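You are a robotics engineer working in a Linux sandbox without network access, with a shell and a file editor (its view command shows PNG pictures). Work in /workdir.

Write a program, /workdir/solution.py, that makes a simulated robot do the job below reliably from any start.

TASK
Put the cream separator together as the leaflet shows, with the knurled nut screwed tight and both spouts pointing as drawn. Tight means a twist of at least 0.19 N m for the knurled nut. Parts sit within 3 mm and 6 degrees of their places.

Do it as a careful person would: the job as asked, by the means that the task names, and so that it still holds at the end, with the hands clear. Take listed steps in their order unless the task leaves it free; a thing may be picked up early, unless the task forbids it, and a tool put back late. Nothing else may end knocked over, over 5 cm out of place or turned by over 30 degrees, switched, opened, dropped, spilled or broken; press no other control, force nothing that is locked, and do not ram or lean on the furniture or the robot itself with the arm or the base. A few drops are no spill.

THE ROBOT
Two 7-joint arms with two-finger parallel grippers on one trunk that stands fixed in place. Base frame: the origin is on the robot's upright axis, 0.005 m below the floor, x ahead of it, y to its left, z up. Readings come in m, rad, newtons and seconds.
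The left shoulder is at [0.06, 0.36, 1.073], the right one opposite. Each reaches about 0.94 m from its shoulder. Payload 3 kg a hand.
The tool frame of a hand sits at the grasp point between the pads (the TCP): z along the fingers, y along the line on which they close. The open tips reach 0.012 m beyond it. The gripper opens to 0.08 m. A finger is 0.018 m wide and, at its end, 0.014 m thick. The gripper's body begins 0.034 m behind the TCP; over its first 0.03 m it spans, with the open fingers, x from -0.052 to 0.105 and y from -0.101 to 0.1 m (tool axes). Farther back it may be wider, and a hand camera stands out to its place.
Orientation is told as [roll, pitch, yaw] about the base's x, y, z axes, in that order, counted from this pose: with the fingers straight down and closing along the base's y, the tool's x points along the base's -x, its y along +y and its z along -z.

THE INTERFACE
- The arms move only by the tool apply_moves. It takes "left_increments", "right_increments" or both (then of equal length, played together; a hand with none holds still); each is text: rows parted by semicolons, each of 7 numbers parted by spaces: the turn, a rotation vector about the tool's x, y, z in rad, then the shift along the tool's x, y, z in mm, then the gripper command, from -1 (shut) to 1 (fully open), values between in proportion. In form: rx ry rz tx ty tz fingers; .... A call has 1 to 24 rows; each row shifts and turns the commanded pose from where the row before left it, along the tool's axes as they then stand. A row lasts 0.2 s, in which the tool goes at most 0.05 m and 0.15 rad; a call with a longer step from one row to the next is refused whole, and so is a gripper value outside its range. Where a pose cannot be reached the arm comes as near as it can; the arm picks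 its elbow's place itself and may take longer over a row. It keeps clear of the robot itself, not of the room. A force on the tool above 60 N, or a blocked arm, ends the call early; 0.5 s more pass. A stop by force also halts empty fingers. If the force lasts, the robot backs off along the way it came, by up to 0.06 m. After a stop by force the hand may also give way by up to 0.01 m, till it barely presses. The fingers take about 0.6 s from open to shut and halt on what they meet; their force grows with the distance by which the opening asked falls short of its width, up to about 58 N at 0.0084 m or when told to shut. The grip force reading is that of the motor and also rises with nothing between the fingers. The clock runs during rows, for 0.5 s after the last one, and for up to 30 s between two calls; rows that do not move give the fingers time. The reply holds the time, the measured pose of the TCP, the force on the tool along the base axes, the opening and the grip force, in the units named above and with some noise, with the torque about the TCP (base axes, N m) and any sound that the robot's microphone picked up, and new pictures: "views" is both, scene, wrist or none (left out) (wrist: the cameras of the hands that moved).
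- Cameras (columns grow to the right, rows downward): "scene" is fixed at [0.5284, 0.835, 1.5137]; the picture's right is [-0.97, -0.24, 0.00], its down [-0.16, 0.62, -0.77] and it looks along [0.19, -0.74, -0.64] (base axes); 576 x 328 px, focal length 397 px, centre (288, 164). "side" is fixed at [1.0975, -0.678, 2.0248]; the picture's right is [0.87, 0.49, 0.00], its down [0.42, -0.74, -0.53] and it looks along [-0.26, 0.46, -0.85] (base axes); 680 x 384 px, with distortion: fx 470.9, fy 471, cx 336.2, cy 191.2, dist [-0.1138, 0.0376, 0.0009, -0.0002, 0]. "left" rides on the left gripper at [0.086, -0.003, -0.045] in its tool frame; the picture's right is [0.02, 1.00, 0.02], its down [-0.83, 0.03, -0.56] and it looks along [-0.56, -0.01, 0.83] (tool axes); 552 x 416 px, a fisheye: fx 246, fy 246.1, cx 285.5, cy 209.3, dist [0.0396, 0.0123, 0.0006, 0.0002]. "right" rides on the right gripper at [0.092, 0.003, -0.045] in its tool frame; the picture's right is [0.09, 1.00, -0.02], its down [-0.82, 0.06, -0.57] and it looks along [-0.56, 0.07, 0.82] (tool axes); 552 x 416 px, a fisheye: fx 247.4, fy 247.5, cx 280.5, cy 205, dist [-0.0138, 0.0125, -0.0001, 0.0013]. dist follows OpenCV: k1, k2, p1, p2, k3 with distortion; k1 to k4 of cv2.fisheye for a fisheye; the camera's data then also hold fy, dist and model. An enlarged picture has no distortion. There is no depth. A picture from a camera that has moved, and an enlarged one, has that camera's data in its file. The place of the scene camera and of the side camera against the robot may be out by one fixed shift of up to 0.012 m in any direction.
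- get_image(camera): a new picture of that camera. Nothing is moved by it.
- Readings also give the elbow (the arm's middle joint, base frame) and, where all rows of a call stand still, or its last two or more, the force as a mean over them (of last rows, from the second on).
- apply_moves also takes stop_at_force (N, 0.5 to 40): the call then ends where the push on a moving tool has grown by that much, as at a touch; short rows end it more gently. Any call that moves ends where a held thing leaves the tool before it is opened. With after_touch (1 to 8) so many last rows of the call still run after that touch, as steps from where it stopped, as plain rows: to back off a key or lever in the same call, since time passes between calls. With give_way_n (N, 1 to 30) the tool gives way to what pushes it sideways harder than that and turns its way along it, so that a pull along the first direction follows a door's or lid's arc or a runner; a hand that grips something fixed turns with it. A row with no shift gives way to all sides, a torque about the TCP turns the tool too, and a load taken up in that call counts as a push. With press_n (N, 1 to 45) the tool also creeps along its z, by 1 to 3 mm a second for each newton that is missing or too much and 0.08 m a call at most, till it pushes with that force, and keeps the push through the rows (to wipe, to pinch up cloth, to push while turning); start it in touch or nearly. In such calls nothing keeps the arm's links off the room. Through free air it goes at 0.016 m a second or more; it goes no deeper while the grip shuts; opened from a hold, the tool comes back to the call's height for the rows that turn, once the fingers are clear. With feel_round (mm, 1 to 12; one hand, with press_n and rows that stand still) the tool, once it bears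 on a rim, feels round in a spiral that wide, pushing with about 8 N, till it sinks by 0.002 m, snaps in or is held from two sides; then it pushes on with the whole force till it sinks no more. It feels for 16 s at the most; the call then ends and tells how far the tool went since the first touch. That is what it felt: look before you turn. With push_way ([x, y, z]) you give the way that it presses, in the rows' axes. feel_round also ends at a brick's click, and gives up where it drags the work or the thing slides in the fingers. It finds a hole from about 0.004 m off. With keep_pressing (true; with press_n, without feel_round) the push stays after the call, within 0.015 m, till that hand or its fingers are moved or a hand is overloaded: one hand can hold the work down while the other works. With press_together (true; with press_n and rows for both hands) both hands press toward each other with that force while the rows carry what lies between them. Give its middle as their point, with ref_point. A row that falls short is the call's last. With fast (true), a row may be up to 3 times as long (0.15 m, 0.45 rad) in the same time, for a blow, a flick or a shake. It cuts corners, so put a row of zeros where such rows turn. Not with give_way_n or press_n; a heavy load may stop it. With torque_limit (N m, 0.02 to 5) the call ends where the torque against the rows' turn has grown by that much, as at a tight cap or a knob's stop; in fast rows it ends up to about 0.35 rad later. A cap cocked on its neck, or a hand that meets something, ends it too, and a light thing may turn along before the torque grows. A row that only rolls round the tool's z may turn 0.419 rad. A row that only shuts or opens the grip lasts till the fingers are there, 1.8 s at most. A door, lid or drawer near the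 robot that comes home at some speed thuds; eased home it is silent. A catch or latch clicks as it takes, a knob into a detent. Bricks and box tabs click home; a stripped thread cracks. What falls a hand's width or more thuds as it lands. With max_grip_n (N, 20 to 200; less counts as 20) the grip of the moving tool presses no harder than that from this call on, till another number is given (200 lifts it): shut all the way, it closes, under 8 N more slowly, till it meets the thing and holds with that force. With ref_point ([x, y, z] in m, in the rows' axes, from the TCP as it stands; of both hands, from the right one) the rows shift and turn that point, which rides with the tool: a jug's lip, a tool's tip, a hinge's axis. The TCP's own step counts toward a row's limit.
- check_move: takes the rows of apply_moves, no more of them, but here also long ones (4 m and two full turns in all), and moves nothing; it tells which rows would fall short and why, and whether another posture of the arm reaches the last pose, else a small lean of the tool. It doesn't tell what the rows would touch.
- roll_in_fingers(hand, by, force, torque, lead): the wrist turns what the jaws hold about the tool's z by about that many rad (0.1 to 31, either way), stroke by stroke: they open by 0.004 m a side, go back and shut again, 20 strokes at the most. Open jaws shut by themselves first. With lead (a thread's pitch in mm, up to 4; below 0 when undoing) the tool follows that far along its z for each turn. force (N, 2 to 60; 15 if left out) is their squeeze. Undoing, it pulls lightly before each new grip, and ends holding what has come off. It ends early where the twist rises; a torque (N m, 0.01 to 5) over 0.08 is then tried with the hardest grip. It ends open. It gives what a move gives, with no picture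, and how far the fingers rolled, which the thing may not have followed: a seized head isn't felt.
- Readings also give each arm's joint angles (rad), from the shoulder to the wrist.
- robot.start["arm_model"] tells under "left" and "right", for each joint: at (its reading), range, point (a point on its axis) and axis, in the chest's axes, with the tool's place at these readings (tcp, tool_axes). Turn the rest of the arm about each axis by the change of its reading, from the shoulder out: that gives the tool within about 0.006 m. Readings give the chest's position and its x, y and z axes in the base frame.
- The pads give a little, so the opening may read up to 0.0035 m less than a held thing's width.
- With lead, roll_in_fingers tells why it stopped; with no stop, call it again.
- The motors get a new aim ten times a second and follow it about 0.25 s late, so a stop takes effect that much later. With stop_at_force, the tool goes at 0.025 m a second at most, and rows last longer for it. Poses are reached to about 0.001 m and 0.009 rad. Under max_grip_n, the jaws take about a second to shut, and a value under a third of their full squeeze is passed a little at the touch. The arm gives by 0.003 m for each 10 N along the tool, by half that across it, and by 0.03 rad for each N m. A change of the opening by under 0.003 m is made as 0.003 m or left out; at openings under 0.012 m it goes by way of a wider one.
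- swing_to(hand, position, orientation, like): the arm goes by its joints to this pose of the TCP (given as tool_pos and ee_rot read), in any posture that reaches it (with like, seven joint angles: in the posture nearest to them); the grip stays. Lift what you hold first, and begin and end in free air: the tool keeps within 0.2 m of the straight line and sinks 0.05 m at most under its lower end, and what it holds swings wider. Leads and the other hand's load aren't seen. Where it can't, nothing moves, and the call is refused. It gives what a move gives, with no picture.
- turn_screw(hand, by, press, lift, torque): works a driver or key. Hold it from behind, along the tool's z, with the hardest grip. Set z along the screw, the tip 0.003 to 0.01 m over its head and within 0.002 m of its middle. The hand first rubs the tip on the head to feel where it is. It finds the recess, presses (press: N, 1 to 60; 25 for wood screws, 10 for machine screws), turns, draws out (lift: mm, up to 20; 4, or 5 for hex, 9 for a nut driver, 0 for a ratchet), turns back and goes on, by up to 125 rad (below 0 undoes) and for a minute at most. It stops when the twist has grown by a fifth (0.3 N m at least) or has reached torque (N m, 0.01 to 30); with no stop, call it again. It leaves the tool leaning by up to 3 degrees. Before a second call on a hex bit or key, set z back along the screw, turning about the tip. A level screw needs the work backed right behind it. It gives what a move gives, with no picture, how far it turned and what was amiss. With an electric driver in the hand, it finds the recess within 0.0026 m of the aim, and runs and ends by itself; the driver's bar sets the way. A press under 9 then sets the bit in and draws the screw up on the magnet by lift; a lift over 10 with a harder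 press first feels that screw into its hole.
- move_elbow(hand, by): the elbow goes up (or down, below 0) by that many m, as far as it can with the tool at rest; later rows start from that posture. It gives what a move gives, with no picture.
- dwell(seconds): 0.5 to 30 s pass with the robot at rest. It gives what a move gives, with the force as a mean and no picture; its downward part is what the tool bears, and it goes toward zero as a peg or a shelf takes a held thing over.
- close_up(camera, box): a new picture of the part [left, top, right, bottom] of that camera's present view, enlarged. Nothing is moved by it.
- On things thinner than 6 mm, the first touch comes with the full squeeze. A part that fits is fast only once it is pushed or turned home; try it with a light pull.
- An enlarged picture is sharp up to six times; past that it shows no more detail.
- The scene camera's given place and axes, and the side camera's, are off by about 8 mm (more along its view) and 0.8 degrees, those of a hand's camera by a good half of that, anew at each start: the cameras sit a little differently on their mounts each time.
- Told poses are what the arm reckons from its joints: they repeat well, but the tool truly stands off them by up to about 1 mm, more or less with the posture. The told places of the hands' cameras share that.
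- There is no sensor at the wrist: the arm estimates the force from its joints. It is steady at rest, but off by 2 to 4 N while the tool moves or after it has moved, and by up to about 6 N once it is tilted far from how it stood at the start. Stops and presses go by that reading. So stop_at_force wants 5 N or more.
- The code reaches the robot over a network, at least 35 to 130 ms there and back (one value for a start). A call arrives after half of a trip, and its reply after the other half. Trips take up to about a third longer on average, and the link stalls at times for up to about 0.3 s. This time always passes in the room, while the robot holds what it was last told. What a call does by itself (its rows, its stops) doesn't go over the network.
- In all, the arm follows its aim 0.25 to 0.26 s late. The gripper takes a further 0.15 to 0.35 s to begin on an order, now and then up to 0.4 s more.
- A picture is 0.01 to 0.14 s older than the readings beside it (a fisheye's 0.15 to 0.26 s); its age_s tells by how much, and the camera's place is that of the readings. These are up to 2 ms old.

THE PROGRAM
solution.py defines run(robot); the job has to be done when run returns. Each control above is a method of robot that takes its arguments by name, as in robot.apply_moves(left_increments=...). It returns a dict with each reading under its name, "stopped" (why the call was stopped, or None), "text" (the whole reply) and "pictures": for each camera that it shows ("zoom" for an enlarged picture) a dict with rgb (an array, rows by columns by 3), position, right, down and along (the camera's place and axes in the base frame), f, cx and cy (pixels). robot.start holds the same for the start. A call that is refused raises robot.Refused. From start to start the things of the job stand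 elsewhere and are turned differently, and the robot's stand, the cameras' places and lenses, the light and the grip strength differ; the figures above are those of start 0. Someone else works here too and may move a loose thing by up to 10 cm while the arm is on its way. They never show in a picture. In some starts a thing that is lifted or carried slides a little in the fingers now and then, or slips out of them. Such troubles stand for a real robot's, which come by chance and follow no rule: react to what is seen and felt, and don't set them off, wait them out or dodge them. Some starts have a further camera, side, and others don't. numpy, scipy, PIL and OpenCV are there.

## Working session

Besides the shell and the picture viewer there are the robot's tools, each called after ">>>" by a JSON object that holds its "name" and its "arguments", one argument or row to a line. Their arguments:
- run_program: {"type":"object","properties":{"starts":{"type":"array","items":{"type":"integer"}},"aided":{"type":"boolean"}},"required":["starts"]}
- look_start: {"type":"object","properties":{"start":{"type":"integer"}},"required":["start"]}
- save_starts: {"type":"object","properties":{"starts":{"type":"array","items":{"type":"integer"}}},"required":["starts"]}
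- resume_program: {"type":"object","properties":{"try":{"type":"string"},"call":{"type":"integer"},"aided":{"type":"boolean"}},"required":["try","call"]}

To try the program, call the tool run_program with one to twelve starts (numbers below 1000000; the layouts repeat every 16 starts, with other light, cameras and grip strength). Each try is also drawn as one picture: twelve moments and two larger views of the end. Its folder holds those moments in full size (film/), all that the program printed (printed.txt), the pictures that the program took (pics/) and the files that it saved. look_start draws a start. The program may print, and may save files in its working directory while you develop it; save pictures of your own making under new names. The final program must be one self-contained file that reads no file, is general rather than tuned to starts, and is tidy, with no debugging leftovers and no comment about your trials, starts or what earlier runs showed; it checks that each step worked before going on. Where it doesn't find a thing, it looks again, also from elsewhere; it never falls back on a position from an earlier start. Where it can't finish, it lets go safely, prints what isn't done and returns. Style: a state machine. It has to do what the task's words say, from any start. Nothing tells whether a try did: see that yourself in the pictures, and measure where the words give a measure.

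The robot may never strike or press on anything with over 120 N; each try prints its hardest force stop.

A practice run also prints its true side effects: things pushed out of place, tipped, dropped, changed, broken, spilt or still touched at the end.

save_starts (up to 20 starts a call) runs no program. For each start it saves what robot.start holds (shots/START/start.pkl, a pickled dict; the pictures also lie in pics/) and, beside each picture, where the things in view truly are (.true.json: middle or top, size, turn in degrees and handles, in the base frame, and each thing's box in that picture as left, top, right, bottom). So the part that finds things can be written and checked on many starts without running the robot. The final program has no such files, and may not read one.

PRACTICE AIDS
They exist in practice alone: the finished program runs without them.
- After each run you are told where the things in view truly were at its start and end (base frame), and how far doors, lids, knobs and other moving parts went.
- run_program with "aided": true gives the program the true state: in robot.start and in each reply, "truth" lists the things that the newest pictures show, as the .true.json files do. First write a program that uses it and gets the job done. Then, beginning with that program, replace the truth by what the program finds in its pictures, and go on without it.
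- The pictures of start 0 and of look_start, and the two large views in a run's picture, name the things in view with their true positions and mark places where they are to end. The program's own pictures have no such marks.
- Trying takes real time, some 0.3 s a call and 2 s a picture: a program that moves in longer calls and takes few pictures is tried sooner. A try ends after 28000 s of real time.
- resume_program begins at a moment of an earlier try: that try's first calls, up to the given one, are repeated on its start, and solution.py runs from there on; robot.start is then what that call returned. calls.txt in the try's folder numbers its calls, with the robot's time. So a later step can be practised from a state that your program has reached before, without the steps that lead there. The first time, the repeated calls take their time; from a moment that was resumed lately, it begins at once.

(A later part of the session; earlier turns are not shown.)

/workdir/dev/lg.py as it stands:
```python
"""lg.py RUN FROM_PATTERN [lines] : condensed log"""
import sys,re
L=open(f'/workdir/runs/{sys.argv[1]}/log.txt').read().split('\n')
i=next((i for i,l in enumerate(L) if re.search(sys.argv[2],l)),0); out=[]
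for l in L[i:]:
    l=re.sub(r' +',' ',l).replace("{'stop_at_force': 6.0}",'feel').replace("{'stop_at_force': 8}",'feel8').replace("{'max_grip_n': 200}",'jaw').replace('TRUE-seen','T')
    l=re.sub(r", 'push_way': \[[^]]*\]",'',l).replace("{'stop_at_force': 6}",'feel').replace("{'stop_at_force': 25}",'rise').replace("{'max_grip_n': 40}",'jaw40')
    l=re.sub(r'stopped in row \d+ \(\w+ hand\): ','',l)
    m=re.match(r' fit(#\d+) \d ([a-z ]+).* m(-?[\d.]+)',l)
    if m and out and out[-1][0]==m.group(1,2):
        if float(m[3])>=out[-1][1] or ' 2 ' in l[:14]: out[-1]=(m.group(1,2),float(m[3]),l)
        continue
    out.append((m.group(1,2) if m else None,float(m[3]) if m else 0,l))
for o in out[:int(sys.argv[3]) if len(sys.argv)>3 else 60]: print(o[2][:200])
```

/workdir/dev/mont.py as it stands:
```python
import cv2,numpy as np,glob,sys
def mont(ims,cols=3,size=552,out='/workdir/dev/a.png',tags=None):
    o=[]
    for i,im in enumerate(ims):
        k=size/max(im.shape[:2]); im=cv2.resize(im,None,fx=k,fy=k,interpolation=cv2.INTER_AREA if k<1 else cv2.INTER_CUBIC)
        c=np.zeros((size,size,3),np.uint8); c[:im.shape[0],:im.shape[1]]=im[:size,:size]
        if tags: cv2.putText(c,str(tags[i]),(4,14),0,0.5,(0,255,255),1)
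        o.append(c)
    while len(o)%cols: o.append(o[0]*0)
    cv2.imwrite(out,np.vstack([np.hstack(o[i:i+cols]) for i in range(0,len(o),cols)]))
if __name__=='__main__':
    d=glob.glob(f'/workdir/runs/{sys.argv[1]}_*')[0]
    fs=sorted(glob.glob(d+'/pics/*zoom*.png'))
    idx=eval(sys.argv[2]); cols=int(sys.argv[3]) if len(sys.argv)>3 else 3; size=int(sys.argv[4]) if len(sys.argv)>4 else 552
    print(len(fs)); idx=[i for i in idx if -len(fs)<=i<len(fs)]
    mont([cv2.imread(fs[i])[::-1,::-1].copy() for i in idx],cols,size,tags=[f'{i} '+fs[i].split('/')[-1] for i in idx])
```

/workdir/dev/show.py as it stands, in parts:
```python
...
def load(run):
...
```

View /workdir/dev/a.png

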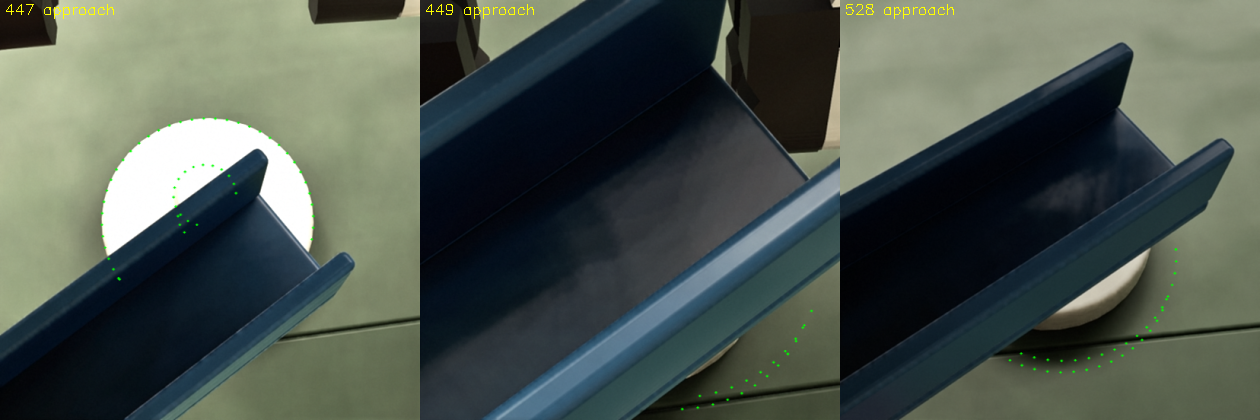

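```bash
cd /workdir/dev; python3 - <<'E'
import pickle,numpy as np
V=pickle.load(open('/workdir/runs/065_start71/views.pkl','rb')); last=None
for r in V:
    if r['n']<440: continue
    T={t['name']:t for t in r['truth']}
    s=[(n[:5],np.round(T[n]['centre'],2).tolist()) for n in('cream spout','float chamber') if n in T]
    if s and s!=last: print(r['n'],r['state'],s); last=s
    if r['n']>600: break
E
grep -n "grip float" ../runs/065_start71/log.txt; sed -n '524,531p' ../runs/065_start71/calls.txt | cut -c1-200; python3 lg.py 065_start74 'left the tool' 16 | cut -c1-200
```

```text
445 check [('cream', [0.71, -0.14, 0.86]), ('float', [0.74, -0.12, 0.9])]
382:    grip float chamber left yaw -92 lean 0.10 reach 0.005 room 0.018
405:    grip float left yaw 163 lean 0.45 reach 0.147 room 0.003
416:    grip float left yaw 156 lean 0.45 reach 0.149 room 0.002
427:    grip float left yaw 156 lean 0.45 reach 0.149 room 0.002
439:    grip float left yaw 163 lean 0.45 reach 0.148 room 0.003
450:    grip float left yaw 156 lean 0.45 reach 0.149 room 0.002
461:    grip float right yaw 156 lean 0.15 reach 0.107 room -0.001
480:    grip float right yaw 156 lean 0.15 reach 0.106 room -0.001
490:    grip float right yaw 156 lean 0.15 reach 0.106 room -0.001
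500:    grip float right yaw 156 lean 0.15 reach 0.107 room -0.001
516:    grip float right yaw 156 lean 0.15 reach 0.107 room -0.001
527:    grip float right yaw 156 lean 0.15 reach 0.107 room -0.002
537:    grip float right yaw 156 lean 0.07 reach 0.100 room -0.003
524 1052.9 s apply_moves
525 1053.7 s apply_moves
526 1060.0 s apply_moves
527 1060.8 s apply_moves
528 1061.3 s close_up
529 1062.2 s apply_moves
530 1065.9 s apply_moves
531 1071.4 s apply_moves
 #332 {} [737.7 -38.4 965.9] F [0.5, 1.0, -0.2] Tz -0.06 o 0.0 43.1 the held thing left the tool; the commanded pose is now the measured one
PRINT carry: the left arm didn't get there (the held thing left the tool; the commanded pose is now the measured one)
@332 t713 r1009/328MB recover float chamber left
 #334 rise [ 737.4 -39.8 1046.4] F [0.2, 0.2, -1.4] Tz -0.01 o 0.021 0.1 
@334 t718 r1012/328MB look_for float chamber left
 fit#336 1 float chamber [ 761.9 -123.4 911.9] h-12.5 t16.2 m0.56 
 fit#338 1 float chamber [ 755.1 -124.6 842.8] h-4.2 t0.1 m0.77 
 fit#340 1 float chamber [ 754.9 -125. 842.4] h-41.0 t0.1 m0.81 
 locate#350 193 first 0.00 float chamber [911.4 23.6 783. ] h-0.1 t179.9 m0.67 
 float chamber [911.4 23.6 783. ] h-0.1 t179.9 m0.67 
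@350 t758 r1064/328MB choose float chamber right
@350 t758 r1066/328MB draw_near float chamber right
PRINT draw_near: the float chamber can't be reached
@350 t758 r1066/328MB recover float chamber right
 #351 rise [815.2 36.6 966.2] F [0.9, -0.3, 0.2] Tz -0.01 o 0.0801 0.0 
@351 t775 r1075/328MB look_for float chamber right
```

```bash
cd /workdir/dev; python3 - <<'E'
import pickle,numpy as np
V=pickle.load(open('/workdir/runs/065_start71/views.pkl','rb')); last={}
for r in V:
    if r['n']<440: continue
    T={t['name']:t for t in r['truth']}
    for n in('cream spout','float chamber'):
        if n in T:
            s=np.round(T[n]['centre'],2).tolist()
            if s!=last.get(n): print(r['n'],r['state'],n,s)
            last[n]=s; k=r['n']
            if 660<k<682: print('  seen',k,n,s)
E
python3 lg.py 065_start74 '@351 t775' 24 | cut -c1-200
```

```text
445 check cream spout [0.71, -0.14, 0.86]
445 check float chamber [0.74, -0.12, 0.9]
  seen 664 cream spout [0.71, -0.14, 0.86]
  seen 664 float chamber [0.74, -0.12, 0.9]
  seen 666 cream spout [0.71, -0.14, 0.86]
  seen 666 float chamber [0.74, -0.12, 0.9]
  seen 668 cream spout [0.71, -0.14, 0.86]
  seen 668 float chamber [0.74, -0.12, 0.9]
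  seen 670 cream spout [0.71, -0.14, 0.86]
  seen 670 float chamber [0.74, -0.12, 0.9]
  seen 672 cream spout [0.71, -0.14, 0.86]
  seen 672 float chamber [0.74, -0.12, 0.9]
679 line_up cream spout [0.76, -0.32, 0.76]
  seen 679 cream spout [0.76, -0.32, 0.76]
679 line_up float chamber [0.71, -0.47, 0.76]
  seen 679 float chamber [0.71, -0.47, 0.76]
  seen 680 cream spout [0.76, -0.32, 0.76]
  seen 680 float chamber [0.71, -0.47, 0.76]
@351 t775 r1075/328MB look_for float chamber right
 locate#361 193 first 0.00 float chamber [917.7 20. 777.1] h1.8 t178.7 m0.21 
 locate#368 193 first 0.00 float chamber [1146.3 -142.2 754.4] h102.8 t14.7 m0.12 
 locate#372 193 first 0.00 float chamber [1222.3 -80.2 729. ] h-1.3 t118.5 m0.16 
 #379 swing_to {'hand': 'left', 'position': [0.42, 0.52, 1.17], 'orientation': [0.0, 0.0, 0.0], 'like': [-0.4, -0.5, 0.0, 2.3, 0.0, 1.3, -0.4]} [ 420. 520.3 1169.9] F [0.1, 0.4, -0.4] Tz -0.08 o 0.080
 locate#386 193 first 0.00 float chamber [ 726.5 -347.2 758.9] h-85.5 t120.6 m0.15 
 #394 swing_to {'hand': 'right', 'position': [0.42, -0.52, 1.17], 'orientation': [0.0, 0.0, 0.0], 'like': [-0.4, -0.5, 0.0, 2.3, 0.0, 1.3, -0.4]} [ 420.5 -519.5 1170. ] F [1.6, -1.6, 1.2] Tz -0.02 o 0
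 locate#398 193 first 0.00 float chamber [1044.6 -694.9 750.9] h102.6 t14.9 m0.18 
PRINT look_for: the float chamber wasn't found
 float chamber [911.4 23.6 783. ] h-0.1 t179.9 m0.67 
@428 t1022 r1318/328MB recover float chamber right
 #429 rise [ 513.9 -465.1 1080.2] F [1.1, 0.6, 0.3] Tz 0.03 o 0.0801 0.0 
@429 t1024 r1319/328MB survey float chamber right
 locate#451 1 first 0.67 tap plug [ 710.1 -557.7 745.2] h136.7 t0.2 m0.71 
 locate#455 1 first 0.37 float chamber [910.1 23.4 739.7] h-2.7 t1.1 m0.21 
 locate#459 1 first 0.36 float chamber [909.4 23.6 737.6] h0.5 t2.7 m0.22 
 float [646. 8.2 733.9] h0.0 t0.0 m0.75 T [ 2. -1.2 0.1] yaw -95.0 tilt 0 z [0.734, 0.766]
 milk tank [840. 226.5 733.9] h0.0 t0.0 m0.73 T [-1. -0.5 0.6] yaw -80.0 tilt 0 z [0.734, 0.817]
 tap plug [ 710.1 -557.9 745.3] h136.7 t0.0 m0.71 T [-0.1 -1.1 -0.9] yaw -43.0 tilt 0 z [0.745, 0.832]
@459 t1096 r1392/328MB choose float chamber right
@459 t1096 r1392/328MB look_for float chamber right
 locate#469 193 first 0.00 float chamber [914.7 24.1 780.2] h-1.7 t179.2 m0.29 
 #478 swing_to {'hand': 'left', 'position': [0.42, 0.52, 1.17], 'orientation': [0.0, 0.0, 0.0], 'like': [-0.4, -0.5, 0.0, 2.3, 0.0, 1.3, -0.4]} [ 420.3 519.7 1170.1] F [0.5, 0.2, 0.9] Tz -0.06 o 0.080
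 locate#485 193 first 0.00 float chamber [ 734.5 -321.9 743.7] h-84.5 t121.8 m0.53 
```

View /workdir/runs/065_start74/film.png

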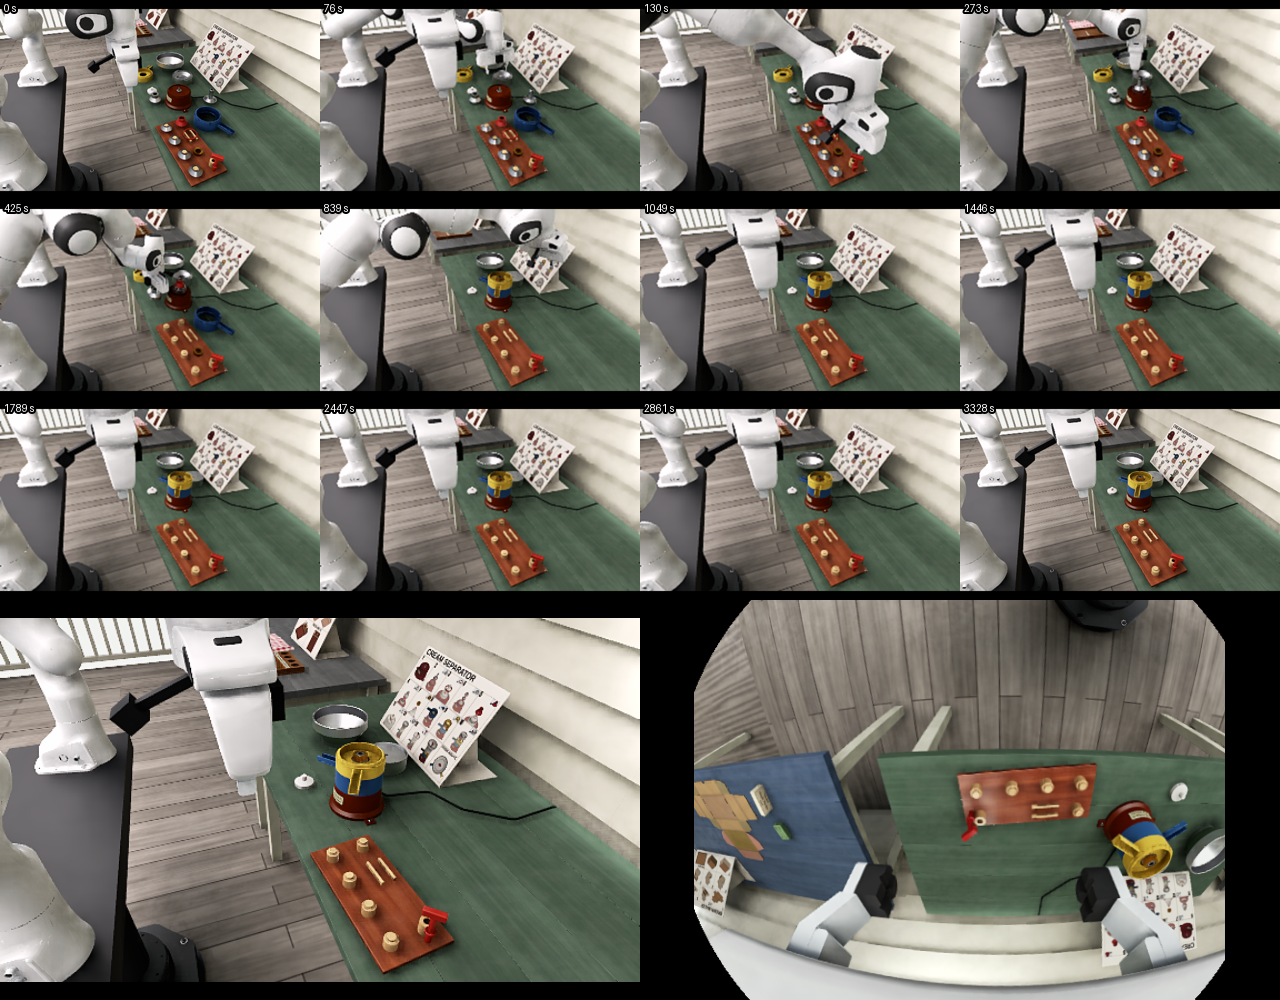

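```bash
cd /workdir/dev; python3 lg.py 065_start70 'approach knurled' 60 | grep -v "rise\|recover\|@.*choose\|^ knurled" | cut -c1-150 | head -32; python3 lg.py 065_start73 'approach rubber' 44 | grep -v "rise\|recover\|@.*choose\|^ rubber"| cut -c1-150
```

```text
@253 t442 r583/326MB approach knurled nut right
 fit#256 1 knurled nut [ 730.3 -259.1 755.2] h0.0 t0.0 m0.10 T [-27.3 -23.9 3.3] yaw -43.0 tilt 0 z [0.758, 0.769]
PRINT approach: the knurled nut is no longer where it was
@258 t456 r593/326MB look_for knurled nut right
 locate#264 1 first 0.85 knurled nut [ 702.6 -282.3 756.8] h-0.4 t0.6 m0.56 T [ 0.4 -0.7 1.7] yaw -43.0 tilt 0 z [0.758, 0.769]
 grip knurled nut right yaw 109 lean 0.00 reach 0.147 room 0.009
@264 t468 r604/326MB approach knurled nut right
 fit#267 1 knurled nut [ 704.2 -283.5 760.1] h-0.4 t0.0 m0.28 T [-1.2 0.5 -1.6] yaw -43.0 tilt 0 z [0.758, 0.769]
PRINT approach: the knurled nut is no longer where it was
@269 t481 r613/326MB look_for knurled nut right
 locate#275 1 first 0.80 knurled nut [ 702.5 -282.2 757.5] h-0.9 t0.4 m0.66 T [ 0.5 -0.9 0.9] yaw -43.0 tilt 0 z [0.758, 0.769]
 grip knurled nut right yaw 109 lean 0.00 reach 0.147 room 0.010
@275 t491 r624/326MB approach knurled nut right
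 fit#277 1 knurled nut [ 703.3 -282.4 758.7] h-0.9 t0.0 m0.27 T [-0.3 -0.6 -0.2] yaw -43.0 tilt 0 z [0.758, 0.769]
PRINT approach: the knurled nut is no longer where it was
@279 t504 r632/326MB survey knurled nut right
 #292 swing_to {'hand': 'left', 'position': [0.42, 0.52, 1.17], 'orientation': [0.0, 0.0, 0.0], 'like': [-0.4, -0.5, 0.0, 2.3, 0.0, 1.3, -0.4]} [ 419.
 locate#302 1 first 0.69 milk tank [777.7 333.2 750.3] h6.3 t0.2 m0.62 T [ 0.2 -0.2 -1.3] yaw -99.0 tilt 0 z [0.749, 0.821]
 locate#306 1 first 0.69 float chamber [795.1 183.7 749.3] h8.0 t0.2 m0.63 T [-0.2 0.4 -0.5] yaw -70.0 tilt 0 z [0.749, 0.791]
 locate#310 1 first 0.66 float [779.4 -34.5 741.8] h-0.0 t5.5 m0.11 T [-179.2 103.8 7.4] yaw -88.0 tilt 0 z [0.749, 0.777]
 locate#314 1 first 0.54 float [599.7 68.1 748.7] h-8.7 t0.3 m0.57 T [ 0.3 -0.1 0.5] yaw -88.0 tilt 0 z [0.749, 0.777]
 locate#319 1 first 0.53 tap plug [ 722.6 -319.2 757.4] h6.6 t0.0 m0.60 T [ 0.4 -0.8 0.8] yaw -174.0 tilt 0 z [0.758, 0.834]
 cream spout [ 907.9 -260. 748.1] h73.4 t0.0 m0.74 T [ 1. -0.8 0.3] yaw 73.0 tilt 0 z [0.749, 0.782]
 milk spout [624.8 317.1 748.1] h-104.3 t0.0 m0.74 T [-0.2 0.1 0.9] yaw -104.0 tilt 0 z [0.749, 0.797]
 milk tank [777.8 333.2 750.4] h6.3 t0.0 m0.62 T [ 0.2 -0.2 -1.4] yaw -99.0 tilt 0 z [0.749, 0.821]
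 float chamber [795.1 183.7 749.4] h8.0 t0.0 m0.65 T [-0.1 0.3 -0.6] yaw -70.0 tilt 0 z [0.749, 0.791]
 float [599.7 68.1 748.7] h-8.7 t0.0 m0.58 T [ 0.3 -0.1 0.5] yaw -88.0 tilt 0 z [0.749, 0.777]
 tap plug [ 722.6 -319.2 757.4] h6.6 t0.0 m0.60 T [ 0.4 -0.8 0.8] yaw -174.0 tilt 0 z [0.758, 0.834]
 grip knurled nut right yaw 109 lean 0.00 reach 0.147 room 0.010
@319 t606 r731/326MB approach knurled nut right
 fit#321 1 knurled nut [ 703.4 -281.9 757.8] h0.0 t0.0 m0.26 T [-0.4 -1.1 0.7] yaw -43.0 tilt 0 z [0.758, 0.769]
PRINT approach: the knurled nut is no longer where it was
@128 t233 r257/328MB approach rubber ring right
 fit#130 1 rubber ring [ 687.8 -113.8 756.4] h0.0 t0.0 m0.81 T [ 0.2 -0.2 -0.2] yaw None tilt None z 0.76
 fit#132 2 rubber ring [ 687.7 -113.8 756.2] h0.0 t0.0 m0.70 T [ 0.3 -0.2 0. ] yaw None tilt None z 0.76
@132 t240 r263/328MB take rubber ring right
 #136 feel8 [ 689.9 -140.3 771.2] F [2.0, 0.8, 2.5] Tz -0.02 o 0.0165 0.2 touch
 #137 feel8 [ 690.4 -139.8 771.5] F [-1.3, -0.2, 8.3] Tz -0.02 o 0.0165 0.0 touch
PRINT take: the hand met something on its way to the rubber ring
@139 t252 r275/328MB look_for rubber ring right
 locate#146 1 first 0.73 rubber ring [ 688.2 -113.7 756.1] h6.3 t0.4 m0.80 T [-0.2 -0.3 0.2] yaw None tilt None z 0.76
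 grip rubber ring right yaw 5 lean 0.00 reach 0.126 room 0.003
@146 t267 r289/328MB approach rubber ring right
 fit#148 1 rubber ring [ 687.8 -113.7 756.8] h6.3 t0.0 m0.79 T [ 0.2 -0.3 -0.6] yaw None tilt None z 0.76
 fit#150 2 rubber ring [ 688.1 -113.7 756.2] h6.3 t0.0 m0.62 T [-0.1 -0.3 0. ] yaw None tilt None z 0.76
@150 t273 r294/328MB take rubber ring right
 #154 feel8 [ 690.3 -140. 771.3] F [1.9, 1.7, 3.4] Tz -0.02 o 0.0165 0.0 touch
 #155 feel8 [ 690.3 -139.9 771.2] F [2.1, 1.8, 2.9] Tz 0.0 o 0.0165 0.7 touch
PRINT take: the hand met something on its way to the rubber ring
@157 t284 r305/328MB look_for rubber ring right
 locate#163 1 first 0.76 rubber ring [ 688. -113.5 756. ] h-2.7 t0.4 m0.75 T [ 0. -0.4 0.3] yaw None tilt None z 0.76
 grip rubber ring right yaw 155 lean 0.00 reach 0.137 room 0.006
@163 t294 r317/328MB approach rubber ring right
 fit#166 1 rubber ring [ 687.9 -113.6 756.5] h-2.7 t0.0 m0.81 T [ 0.1 -0.4 -0.3] yaw None tilt None z 0.76
 fit#168 2 rubber ring [ 687.8 -113.5 756.2] h-2.7 t0.0 m0.73 T [ 0.2 -0.5 0. ] yaw None tilt None z 0.76
@168 t305 r326/328MB take rubber ring right
 #170 feel8 [ 676.9 -136.6 768.5] F [-0.2, 0.5, 4.0] Tz -0.01 o 0.0167 0.0 
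 #171 jaw [ 676.8 -137.1 768.5] F [0.1, 0.9, 2.9] Tz 0.03 o 0.0024 3.5 
@172 t312 r342/328MB carry rubber ring right
@173 t315 r348/328MB lay_ring rubber ring right
 #175 feel [707.3 64.4 841.8] F [-0.8, 2.5, 1.7] Tz 0.02 o 0.0024 3.5 
 #177 jaw [707. 64.4 841.8] F [-1.2, 0.9, 1.5] Tz -0.17 o 0.0067 0.1 
@178 t324 r363/328MB check rubber ring right
 fit#180 1 rubber ring [715.5 94.6 817.3] h7.4 t1.4 m0.82 T [-0.5 0.3 -1.1] yaw None tilt None z 0.82
 grip cone disc left yaw -40 lean 0.00 reach 0.106 room 0.014
@180 t328 r367/329MB approach cone disc right
```

```bash
cd /workdir/dev; sed -n 28,345p src/30_vision.py
```

```text
        gain = angle * np.polyval([*lens["dist"][::-1], 1.0], angle ** 2) / off_axis
    else:
        gain = 1 / np.maximum(z, 1e-3)
    return np.stack([lens["cx"] - 0.5 + lens["f"] * gain * x,
                     lens["cy"] - 0.5 + lens.get("fy", lens["f"]) * gain * y], -1)


class View:
    """A hand camera's picture, with the poses of the camera (eye) and the tool."""

    def __init__(self, picture, tool, mount, opening):
        self.picture, self.tool, self.eye = picture, tool, tool @ mount
        self.gripper = finger_boxes(opening)
        self.blurred = {}

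    @cached_property
    def gradient(self):
        image = cv2.GaussianBlur(np.sqrt(self.picture["rgb"].astype(np.float32) + 4), (0, 0), 1.1)
        return cv2.Sobel(image, -1, 1, 0) / 8, cv2.Sobel(image, -1, 0, 1) / 8

    @cached_property
    def grain(self):
        """The gradient below which an edge can't be told from noise."""
        across, down = self.gradient
        strength = np.sqrt((across ** 2 + down ** 2).sum(2))
        return 2.6 * np.quantile(np.append(strength[strength > 1e-3], 0.02), 0.35)

    @cached_property
    def edge_map(self):
        """Thinned edges, as the cosine and sine of twice their normal's angle."""
        across, down = self.gradient
        xx, xy, yy = (across ** 2).sum(2), (across * down).sum(2), (down ** 2).sum(2)
        spread = np.hypot(xx - yy, 2 * xy) + 1e-9
        strength = np.sqrt((xx + yy + spread) / 2)
        angle = np.arctan2(2 * xy, xx - yy) / 2
        here = np.dstack(np.indices(strength.shape)[::-1])
        normal = np.dstack([np.cos(angle), np.sin(angle)])
        ridge = ((strength >= sample(strength, here + normal)[..., 0])
                 & (strength > sample(strength, here - normal)[..., 0]))
        weight = ridge * strength ** 4 / (strength ** 4 + self.grain ** 4) / spread
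        return np.dstack([weight * (xx - yy), weight * 2 * xy]).astype(np.float32)

    @cached_property
    def tones(self):
        return np.log(cv2.GaussianBlur(self.picture["rgb"].astype(np.float32), (0, 0), 1.0) + 6)

    @cached_property
    def colours(self):
        red, green, blue = self.tones.transpose(2, 0, 1)
        masks = {"red": red - green > 0.45,
                 "blue": (blue - red > 0.4) & (blue - green > 0.15),
                 "yellow": (green - blue > 0.4) & (abs(red - green - 0.28) < 0.33)}
        plain = ~(masks["red"] | masks["blue"] | masks["yellow"])
        greenness = green - (red + blue) / 2
        table = np.quantile(np.append(greenness[plain], 0), 0.8)
        masks["grey"] = plain & (greenness < table - 0.08)
        return {name: mask.astype(np.float32) for name, mask in masks.items()}

    def pixels(self, points):
        return lens_pixels(self.picture, apply(inverse(self.eye), points))

    def pixel_size(self, point):
        """The length that one pixel covers at a point."""
        ends = self.pixels(np.array([point, point + MM * self.eye[:3, 0]]))
        return MM / np.linalg.norm(ends[1] - ends[0])

    def shows(self, points):
        """Which points lie in the picture and aren't behind the gripper."""
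        pixels = self.pixels(points)
        seen = ((pixels > 3) & (pixels < np.array(self.picture["rgb"].shape[1::-1]) - 4)).all(1)
        eye = place_of(inverse(self.tool) @ self.eye)
        rays = apply(inverse(self.tool), points) - eye + 1e-9
        for low, high in self.gripper:
            ends = np.stack([(low - eye - MM / 2) / rays, (high - eye + MM / 2) / rays])
            enters, leaves = ends.min(0).max(1), ends.max(0).min(1)
            seen &= ~((enters < leaves) & (enters < 1) & (leaves > 0))
        return seen

    def project_edges(self, points, tangents):
        pixels = self.pixels(points)
        along = unit(self.pixels(points + 1e-4 * tangents) - pixels)
        return pixels, np.stack([-along[..., 1], along[..., 0]], -1)

    def agreement(self, pixels, normals, blur):
        """About 1 where the picture has an edge with that normal, about 0 elsewhere."""
        if blur not in self.blurred:
            self.blurred[blur] = cv2.GaussianBlur(self.edge_map, (0, 0), blur) * blur * 2.5
        found = sample(self.blurred[blur], pixels)
        x, y = normals[..., 0], normals[..., 1]
        return np.minimum(found[..., 0] * (x * x - y * y) + found[..., 1] * 2 * x * y, 1.0)

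    def nearest_edges(self, pixels, normals, window):
        """Looks for an edge along each normal; gives whether there is one, and where."""
        offsets = steps(window + 0.5, 0.5)
        probes = pixels[:, None] + offsets[:, None] * normals[:, None]
        across, down = (sample(image, probes) for image in self.gradient)
        strength = np.linalg.norm(across * normals[:, None, :1] + down * normals[:, None, 1:], axis=2)
        whole = np.sqrt((across ** 2 + down ** 2).sum(2))[:, 1:-1]
        before, at, after = strength[:, :-2], strength[:, 1:-1], strength[:, 2:]
        peak = (at >= before) & (at > after) & (at > 0.7 * self.grain) & (at > 0.85 * whole)
        worth = peak * np.sqrt(at) * np.exp(-(offsets[1:-1] / window) ** 2)
        best = np.arange(len(pixels)), worth.argmax(1)
        fine = 0.25 * (before - after)[best] / np.minimum((before - 2 * at + after)[best], -1e-9)
        return worth[best] > 0, pixels + normals * (offsets[best[1] + 1] + fine)[:, None]


def outline(view, body, others=()):
    """The body's edges that the view should show, as points and tangents in the base frame."""
    shape, eye = body.shape, place_of(view.eye)
    samples = shape.samples
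    if shape.holds and tilt_of(body.pose) > 0.5:
        samples = np.vstack([samples, *shape.underside, *shape.contour(apply(inverse(body.drawing), eye))])
    points = apply(body.drawing, samples[:, :3])
    tangents = samples[:, 3:6] @ body.pose[:3, :3].T
    bulge = unit(np.cross(tangents, eye - points)) * samples[:, 6:] * body.size
    rounded = samples[:, 6] > 0
    points = np.vstack([points + bulge, (points - bulge)[rounded]])
    tangents = np.vstack([tangents, tangents[rounded]])
    seen = view.shows(points)
    for blocker in (body, *others):
        seen[seen] = ~blocker.hides(points[seen], eye)
    return points[seen], tangents[seen]


def rate(view, points, tangents, blur):
    """How well each of many outlines matches the picture."""
    scores = view.agreement(*view.project_edges(points, tangents), max(1, round(blur)))
    return scores.sum(1) / max(points.shape[1], 20)


def search(view, guesses, span, others=(), axes=np.eye(3)):
    """The best match among the guessed bodies, each shifted by up to span along two axes."""
    pixel = view.pixel_size(guesses[0].middle)
    step = max(span / 14, 1.5 * pixel)
    best = guesses[0].at(guesses[0].pose, -1.0)
    for body in guesses:
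        points, tangents = outline(view, body, others)
        moved = np.zeros(3)
        for reach, stride, skip in ((span, step, 2), (2 * step, max(step / 4, pixel), 1)):
            shifts = moved + grid(steps(reach, stride), steps(reach, stride)) @ axes.T
            ratings = rate(view, points[::skip] + shifts[:, None], tangents[::skip],
                           0.7 * stride / pixel)
            moved = shifts[ratings.argmax()]
        if ratings.max() > best.match:
            best = body.at(shift(*moved) @ body.pose, ratings.max())
    return best


def pair_edges(view, body, window, others=()):
    """Points of the body's drawing with the edge pixels found for them, and the edges' normals."""
    points, tangents = outline(view, body, others)
    pixels, normals = view.project_edges(points, tangents)
    found, pixels = view.nearest_edges(pixels, normals, window)
    return apply(inverse(body.drawing), points[found]), pixels[found], normals[found]


def misfit(view, eye, body, pairs):
    points, pixels, normals = pairs
    shown = lens_pixels(view.picture, apply(inverse(eye) @ body.drawing, points))
    return ((shown - pixels) * normals).sum(1)


def solve(errors, values, leeway, tolerances=(2.0, 1.0, 0.7)):
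    """Robust least squares on errors in pixels; each value is expected within its leeway of 0."""
    leeway = np.asarray(leeway, float)
    free = np.flatnonzero(leeway)
    values = np.array(values, float)
    for tolerance in tolerances:
        now = errors(values)
        slopes = np.stack([(errors(values + 1e-6 * np.eye(len(values))[i]) - now) / 1e-6
                           for i in free], 1) * leeway[free]
        weights = 0.3 / (1 + (now / tolerance) ** 2)
        normal = slopes.T @ (slopes * weights[:, None]) + np.eye(len(free))
        pull = slopes.T @ (now * weights) + values[free] / leeway[free]
        values[free] -= np.linalg.solve(normal, pull) * leeway[free]
    return values


def match_of(views, body, others=()):
    scores = np.concatenate([view.agreement(*view.project_edges(*outline(view, body, others)), 1)
                             for view in views])
    return scores.sum() / max(len(scores), 25)


def refine(views, body, leeway, others=(), windows=(4, 2.5, 2), frame=None):
    """Fits a body's pose to the views; leeway limits its shift and turn along the frame's axes."""
    def posed(values):
        return body.at(moved_in(shift(*body.middle) if frame is None else frame, body.pose, values))

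    def errors(values):
        return np.concatenate([misfit(view, view.eye, posed(values), pairs)
                               for view, pairs in zip(views, paired)])

    leeway = np.array(leeway, float)
    leeway[5] *= body.shape.period > 0 or leeway[3] > 0
    change = np.zeros(6)
    for window in windows:
        paired = [pair_edges(view, posed(change), window, others) for view in views]
        change = solve(errors, change, leeway)
    return body.at(posed(change).pose, match_of(views, posed(change), others))


def swarm(view, body, leeway, frame, others, draws):
    """The best few of many random poses round the body's, drawn ever more narrowly."""
    points, tangents = outline(view, body, others)
    points, tangents = apply(inverse(frame), points[::2]), tangents[::2] @ frame[:3, :3]
    moves = np.zeros((1, 6))
    for spread, blur, keep in ((1.2, 1.2, 40), (0.4, 0.8, 20), (0.15, 0.5, 10), (0.06, 0.3, 5)):
        count = 4000 // len(moves)
        scatter = draws.laplace(size=(len(moves), count, 6)) * np.linspace(0, 1, count)[:, None] ** 0.3
        moves = (moves[:, None] + spread * scatter * leeway).reshape(-1, 6)
        turns = Rotation.from_rotvec(-moves[:, 3:]).as_matrix()
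        ratings = rate(view, apply(frame, points @ turns + moves[:, None, :3]),
                       tangents @ turns @ frame[:3, :3].T, blur * MM / view.pixel_size(body.middle))
        ranking = np.argsort(0.005 * abs(moves / leeway).sum(1) - ratings)
        if count < len(moves):
            ranking = ranking[np.sort(np.unique(ranking // count, return_index=True)[1])]
        moves = moves[ranking[:keep]]
    return [body.at(moved_in(frame, body.pose, move)) for move in moves]


def hunt(view, body, leeway, frame, others=()):
    """Finds a body that may be shifted and turned any way, by about leeway in the frame."""
    draws = np.random.default_rng(0)
    for widening in (1, 2, 1):
        guesses = [body] + swarm(view, body, np.multiply(leeway, widening), frame, others, draws)
        body = best_of([refine([view], guess, leeway, others, (3, 2), frame) for guess in guesses], -1)
        if body.match > 0.7:
            break
    return body


HELD_ACROSS = (0.0012, 0.0003, 0.0025, 0.01, 0.08, 0.01)
HELD_BY_WALL = (0.0015, 0.0005, 0.002, 0.025, 0.05, 0.06)
NEAR_ITS_SEAT = (0.0025, 0.0025, 0.003, 0.05, 0.05, 0.08)
ON_ITS_LEVEL = (0.01, 0.01, 0, 0, 0, 0.1)
UPRIGHT = (0.01, 0.01, 0.01, 0, 0, 0.1)
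ANY_WAY = (0.01, 0.01, 0.01, 0.15, 0.15, 0.15)


def on_level(view, body, level):
    """The body moved along the line of sight till its foot is at that height."""
    sight = body.middle - place_of(view.eye)
    return body.at(shift(*sight * (level - body.pose[2, 3]) / sight[2]) @ body.pose, body.match)


def best_of(bodies, least):
    """The body that matches best, or None where none matches that well."""
    return max((body for body in bodies if body.match > least), key=lambda body: body.match, default=None)


def stands_free(body, others, shifts=np.zeros((1, 3))):
    """At which of the shifts the body isn't in the very place of another one."""
    free = np.ones(len(shifts), bool)
    for other in others:
        offsets = body.middle + shifts - other.middle
        free &= np.hypot(offsets[:, 0], offsets[:, 1]) > 0.9 * max(body.radius, other.radius)
    return free


def colour_share(view, body, shifts):
    """How much of the body's face has its colour, at each of many shifts."""
    face = circle(*body.shape.face)[:, :3]
    face = apply(body.drawing, face[::len(face) // 8])
    return sample(view.colours[body.shape.colour], view.pixels(face + shifts[:, None])).mean((1, 2))


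def has_its_colour(view, body):
    """Bare metal passes in any case, as it mirrors what is round it."""
    return body.shape.colour == "grey" or colour_share(view, body, np.zeros((1, 3)))[0] > 0.25


def spun(body, angles):
    return [body.at(body.pose @ turn(z=angle)) for angle in angles]


def upright(body):
    """The ways in which a standing body may be turned, as far as they look different."""
    return spun(body, np.arange(0, np.pi, 0.2) if body.shape is PLUG else [0.0])


def tumbled(body, step=0.26):
    """The body turned about its middle to lie every way."""
    most = np.pi / 2 if body.shape in (RING, NUT) else np.pi    # these two have like faces
    to_foot = shift(z=-body.shape.height * body.size / 2)
    return [body.at(standing(body.middle, way) @ turn(x=tilt) @ to_foot)
            for tilt in np.linspace(0, most, round(most / step) + 1)
            for way in np.linspace(0, 2 * np.pi, int(2 * np.pi * np.sin(tilt) / step) + 1, False)]


def candidates(view, guesses, span, count, others=(), leeway=ON_ITS_LEVEL):
    """The places within span of the guessed bodies where the picture looks most like one."""
    step = 2.5 * view.pixel_size(guesses[0].middle)
    shifts = grid(steps(span, step), steps(span, step))
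    cells = np.floor(shifts[:, :2] / 0.12) @ [1, 1000]
    ratings = np.zeros((len(guesses), len(shifts)), np.float32)
    for row, guess in enumerate(guesses):
        coloured = (colour_share(view, guess, shifts) > 0.55) & stands_free(guess, others, shifts)
        for cell in np.unique(cells[coloured]):
            inside = coloured & (cells == cell)
            centre = shifts[inside].mean(0)
            points, tangents = outline(view, guess.at(shift(*centre) @ guess.pose))
            skip = len(points) // 70 + 1
            ratings[row, inside] = rate(view, points[::skip] + shifts[inside, None] - centre,
                                        tangents[::skip], 2)
    found = []
    while len(found) < count and ratings.max() > 0.25:
        row, column = np.unravel_index(ratings.argmax(), ratings.shape)
        ratings[:, np.linalg.norm(shifts - shifts[column], axis=1) < 0.015] = 0
        guess = guesses[row].at(shift(*shifts[column]) @ guesses[row].pose)
        guess = search(view, [guess], 3 * step, others)
        if guess.shape.period > np.pi:
            guess = best_heading([view], guess, np.pi)
        found.append(refine([view], guess, leeway, others, (2.5, 2)))
    return found


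def new_things(view, before, body, known):
```

```bash
cd /workdir/dev; python3 lg.py 065_start70 '@319 t606' 30 | grep "fit\|locate\|grip" | head -8 | cut -c1-150;  python3 lg.py 065_start73 'choose rubber' 2; python3 show.py 065_start70 "[264,267,277]" 3 420; cp a.png b.png; python3 show.py 065_start73 "[130,132,166]" 3 420; python3 -c "
import cv2,numpy as np
cv2.imwrite('a.png',np.vstack([cv2.imread('b.png'),cv2.imread('a.png')]))"
```

```text
 grip knurled nut right yaw 109 lean 0.00 reach 0.147 room 0.010
 fit#321 1 knurled nut [ 703.4 -281.9 757.8] h0.0 t0.0 m0.26 T [-0.4 -1.1 0.7] yaw -43.0 tilt 0 z [0.758, 0.769]
 locate#329 1 first 0.85 knurled nut [ 702.6 -281.9 757.4] h0.6 t0.3 m0.59 T [ 0.4 -1.1 1. ] yaw -43.0 tilt 0 z [0.758, 0.769]
 grip knurled nut right yaw 139 lean 0.07 reach 0.137 room -0.001
 fit#332 1 knurled nut [ 702.4 -281. 756.8] h0.6 t0.0 m0.50 T [ 0.6 -2. 1.6] yaw -43.0 tilt 0 z [0.758, 0.769]
 fit#334 2 knurled nut [ 702.6 -281.5 757.3] h0.6 t0.0 m0.41 T [ 0.4 -1.5 1.2] yaw -43.0 tilt 0 z [0.758, 0.769]
 fit#341 1 knurled nut [743.5 -2.1 905.8] h15.9 t0.3 m0.66 T [ 0.5 -0.9 1.7] yaw -27.0 tilt 0 z [0.907, 0.918]
 fit#342 1 bowl bottom [744.9 -2.6 814.5] h-13.0 t0.0 m0.78 T [ 0.1 -0.4 1.4] yaw -80.0 tilt 0 z [0.815, 0.884]
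@128 t233 r256/328MB choose rubber ring right
 grip rubber ring right yaw -175 lean 0.00 reach 0.126 room 0.004
```

View /workdir/dev/a.png

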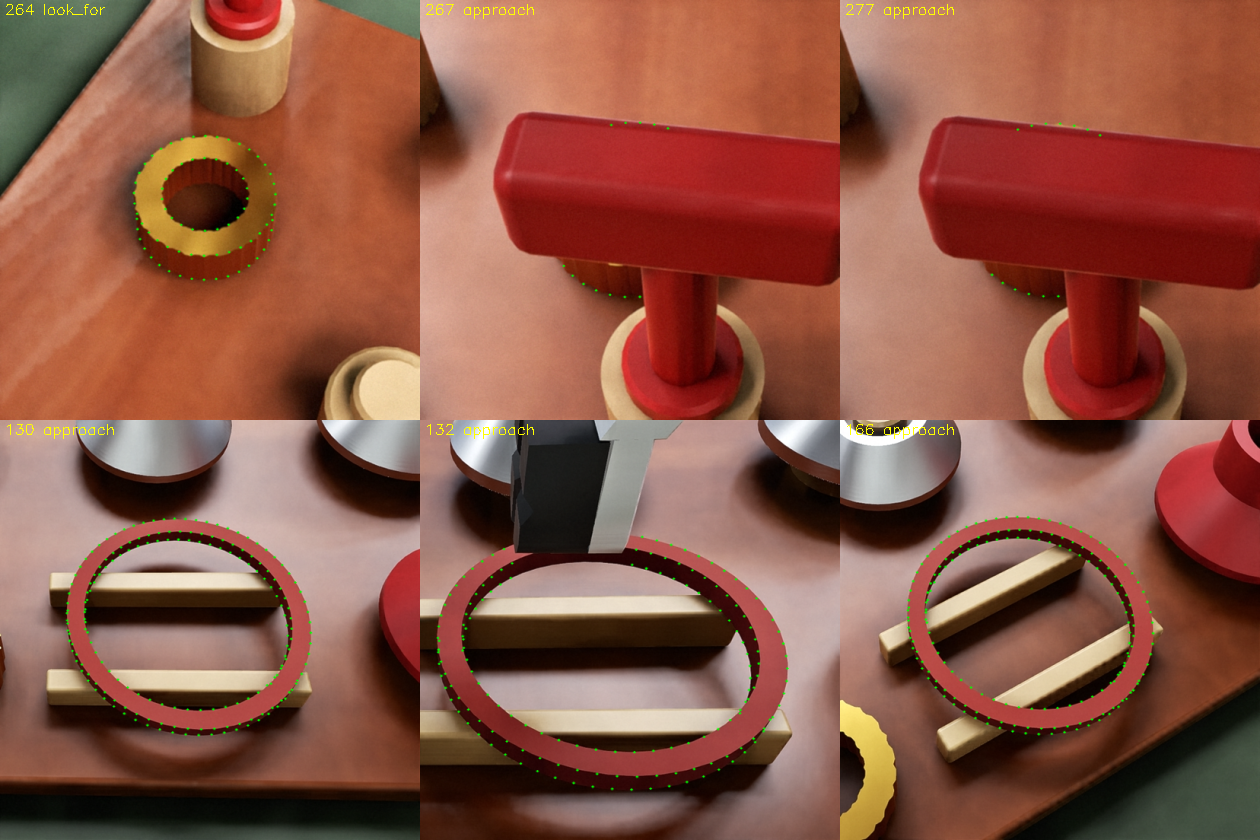

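```bash
cd /workdir/dev; cat snap.py; cat xdrop.py; sed -n 345,435p src/30_vision.py
```

```text
"""from snap import * ; job,state=snap(run,call)"""
import io,types
from show import *
np.set_printoptions(suppress=True,precision=1,linewidth=200)
class FakeRobot:
    class Refused(Exception): pass
def snap(run,n):
    S=pickle.load(open(f'/workdir/runs/{run}/snaps.pkl','rb')); import show
    class U(pickle.Unpickler):
        def persistent_load(s,k): return ALL.get(k[1],NUT) if k[0]=='shape' else STEPS[k[1]] if k[0]=='step' else FakeRobot if k[0]=='spy' else np.zeros(k[1],np.uint8) if k[0]=='arr' else getattr(show,k[1])
    job,name,_=U(io.BytesIO(S[n])).load(); return job,name
def desc(b): return '%s %s h%.0f t%.0f m%.2f' % (b.shape.name, b.middle * 1e3, np.degrees(heading_of(b.pose)), np.degrees(tilt_of(b.pose)), b.match)

MOST_SETBACKS = 6
def experiment(job, spy):
    rng = np.random.default_rng(int(abs(spy.start['right_tool_pos'][0]) * 1e4))
    dropped = CUR.setdefault('dropped', set())
    if RESUME: dropped.add(job.todo[0])
    _move = Hand.move
    def move(self, *goals, **k):
        if CUR['state'] == 'carry' and job.step not in dropped and job.part.shape is job.step.shape and job.step.shape in DROPS and len(goals) > 3:
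            dropped.add(job.step); n = int(rng.integers(1, max(2, min(9, len(goals) - 3))))
            _move(self, *goals[:n]); self.jaw = min(0.08, job.grip.hold.width * job.size + 0.002)
            _move(self, *goals[n:n + 2], max_grip_n=200); _move(self, self.aim, self.aim); self.set_jaw(0)
            log('PRINT DROP', job.step.shape.name, n, place_of(self.pose) * 1e3, self.opening)
            return False
        return _move(self, *goals, **k)
    Hand.move = move
    state = getattr(job, CUR.get('name') or 'find_base')
    while state:
        if state == job.finish and job.todo:
            s = job.step.shape; print('FAIL', s.name, '@%d' % spy.n)
            if job.holding or s in (MILK, CREAM, CHAMBER, TANK, PLUG): return
            gone = {BOWL: (BOWL, RING, DISC, TOP_DISC, HOOD, NUT), DISC: (DISC, TOP_DISC), HOOD: (HOOD, NUT)}.get(s, (s,))
            job.todo = [t for t in job.todo if t.shape not in gone]; job.part, job.setbacks, job.failed_grips = None, 0, []
            state = job.choose
        state = job.advance(state)
DROPS = (BOWL, RING, DISC, TOP_DISC, HOOD, NUT, MILK, CREAM, CHAMBER, FLOAT, TANK, PLUG)
def new_things(view, before, body, known):
    """The places, on the body's level, where something of its colour has come into the picture."""
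    corners = body.middle + grid((-0.1, 0.1), (-0.1, 0.1))
    then, now = (np.float32(picture.pixels(corners)) for picture in (before, view))
    stress_hue, slack = np.float32(2.5 * np.eye(3) - 0.5), np.ones((7, 7))
    old, new = before.tones @ stress_hue, view.tones @ stress_hue
    old = cv2.warpPerspective(old, cv2.getPerspectiveTransform(then, now), new.shape[1::-1],
                              new.copy(), borderMode=cv2.BORDER_TRANSPARENT)
    old += np.median(new - old)
    change = np.maximum(new - cv2.dilate(old, slack), cv2.erode(old, slack) - new).max(2)
    mask = np.uint8((change > 0.3) * view.colours[body.shape.colour])
    for other in known:
        covered = cv2.convexHull(np.int32(view.pixels(apply(other.pose, 1.05 * other.hull))))
        cv2.fillConvexPoly(mask, covered, 0)
    mask = cv2.morphologyEx(mask, cv2.MORPH_OPEN, np.ones((3, 3)))
    count, blobs = cv2.connectedComponents(cv2.dilate(mask, slack, iterations=2))
    to_level = cv2.getPerspectiveTransform(now, np.float32(corners[:, :2]))
    places = []
    for blob in range(1, count):
        pixels = np.float32(np.argwhere(blobs * mask == blob)[:, ::-1])
        centre, radius = cv2.minEnclosingCircle(cv2.perspectiveTransform(pixels[None], to_level))
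        if 0.45 < radius / body.extent < 2.2:
            places.append(np.array([*centre, body.middle[2]]))
    return places


def locate(views, guesses, others=()):
    """The best fit to two views among the guessed bodies, which may be off in any direction."""
    fits = []
    for first, second in (views, views[::-1]):
        found = [search(first, [guess], 0.025, axes=first.eye[:3, :3]) for guess in guesses]
        for body in sorted(found, key=lambda body: -body.match)[:6]:
            body = refine([first], body, ANY_WAY, others, (8, 5, 3))
            sight = unit(body.middle - place_of(first.eye))
            axes = np.stack([sight, 0.2 * np.cross(sight, second.eye[:3, 2]), sight], 1)
            body = search(second, [body], 0.035, others, axes)
            if body.shape.period > np.pi:
                body = best_heading(views, body, np.pi)
            fits.append(refine(views, body, ANY_WAY, others, (8, 5, 3, 2)))
    return best_of(fits, -1)


def best_heading(views, body, span):
    """The body turned about its axis till what stands out of it matches best."""
    samples = body.shape.samples
    samples = samples[np.hypot(samples[:, 0], samples[:, 1]) > body.shape.radius + 1]

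    def rating(guess):
        points, tangents = apply(guess.drawing, samples[:, :3]), samples[:, 3:6] @ guess.pose[:3, :3].T
        total = 0.0
        for view in views:
            pixels, normals = view.project_edges(points, tangents)
            total += view.agreement(pixels, normals, 2).mean()
            total += sample(view.colours[body.shape.colour], pixels).mean()
        return total

    return max(spun(body, steps(span, 0.015)), key=rating)


def drawn_direction(view, plan, colour):
    """The heading of the spout of that colour in the leaflet's view from above, or None."""
    points = np.vstack([apply(turn(z=0.011 * radius), circle(radius, 0)[:, :3]) for radius in range(94, 118)])
    weights = sample(view.colours[colour], view.pixels(apply(plan.drawing, points)))[:, 0]
    x, y, _ = weights @ unit(points)
    if 0.015 < weights.mean() < 0.06 and np.hypot(x, y) > 0.98 * weights.sum():
        return np.arctan2(y, x)
    return None


def calibrate(sightings, mount, base):
    """Finds the camera's true seat on the hand, and the base's place and size with it.

    Each sighting is a view, with the base or the fingers as fitted to that view alone. Gives the
    mount, the base and the remaining error in pixels.
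    """
    def model(values):
        fitted = Body(BASE, shift(*values[6:9]) @ base.pose, base.size * (1 + values[9]))
        return mount @ shift(*values[:3]) @ turn(*values[3:6]), fitted

    def errors(values):
        seat, fitted = model(values)
        return np.concatenate([
            misfit(view, view.tool @ seat, fitted if seen.shape is BASE else seen.at(view.tool), pairs)
            for (view, seen), pairs in zip(sightings, paired)])

    paired = [pair_edges(view, seen, 2) for view, seen in sightings]
    leeway = [0.003] * 3 + [0.005] * 3 + [0.01] * 3 + [0.05]
    values = solve(errors, np.zeros(10), leeway, (50, 10, 3, 3, 2))
    return *model(values), np.median(abs(errors(values)))
```

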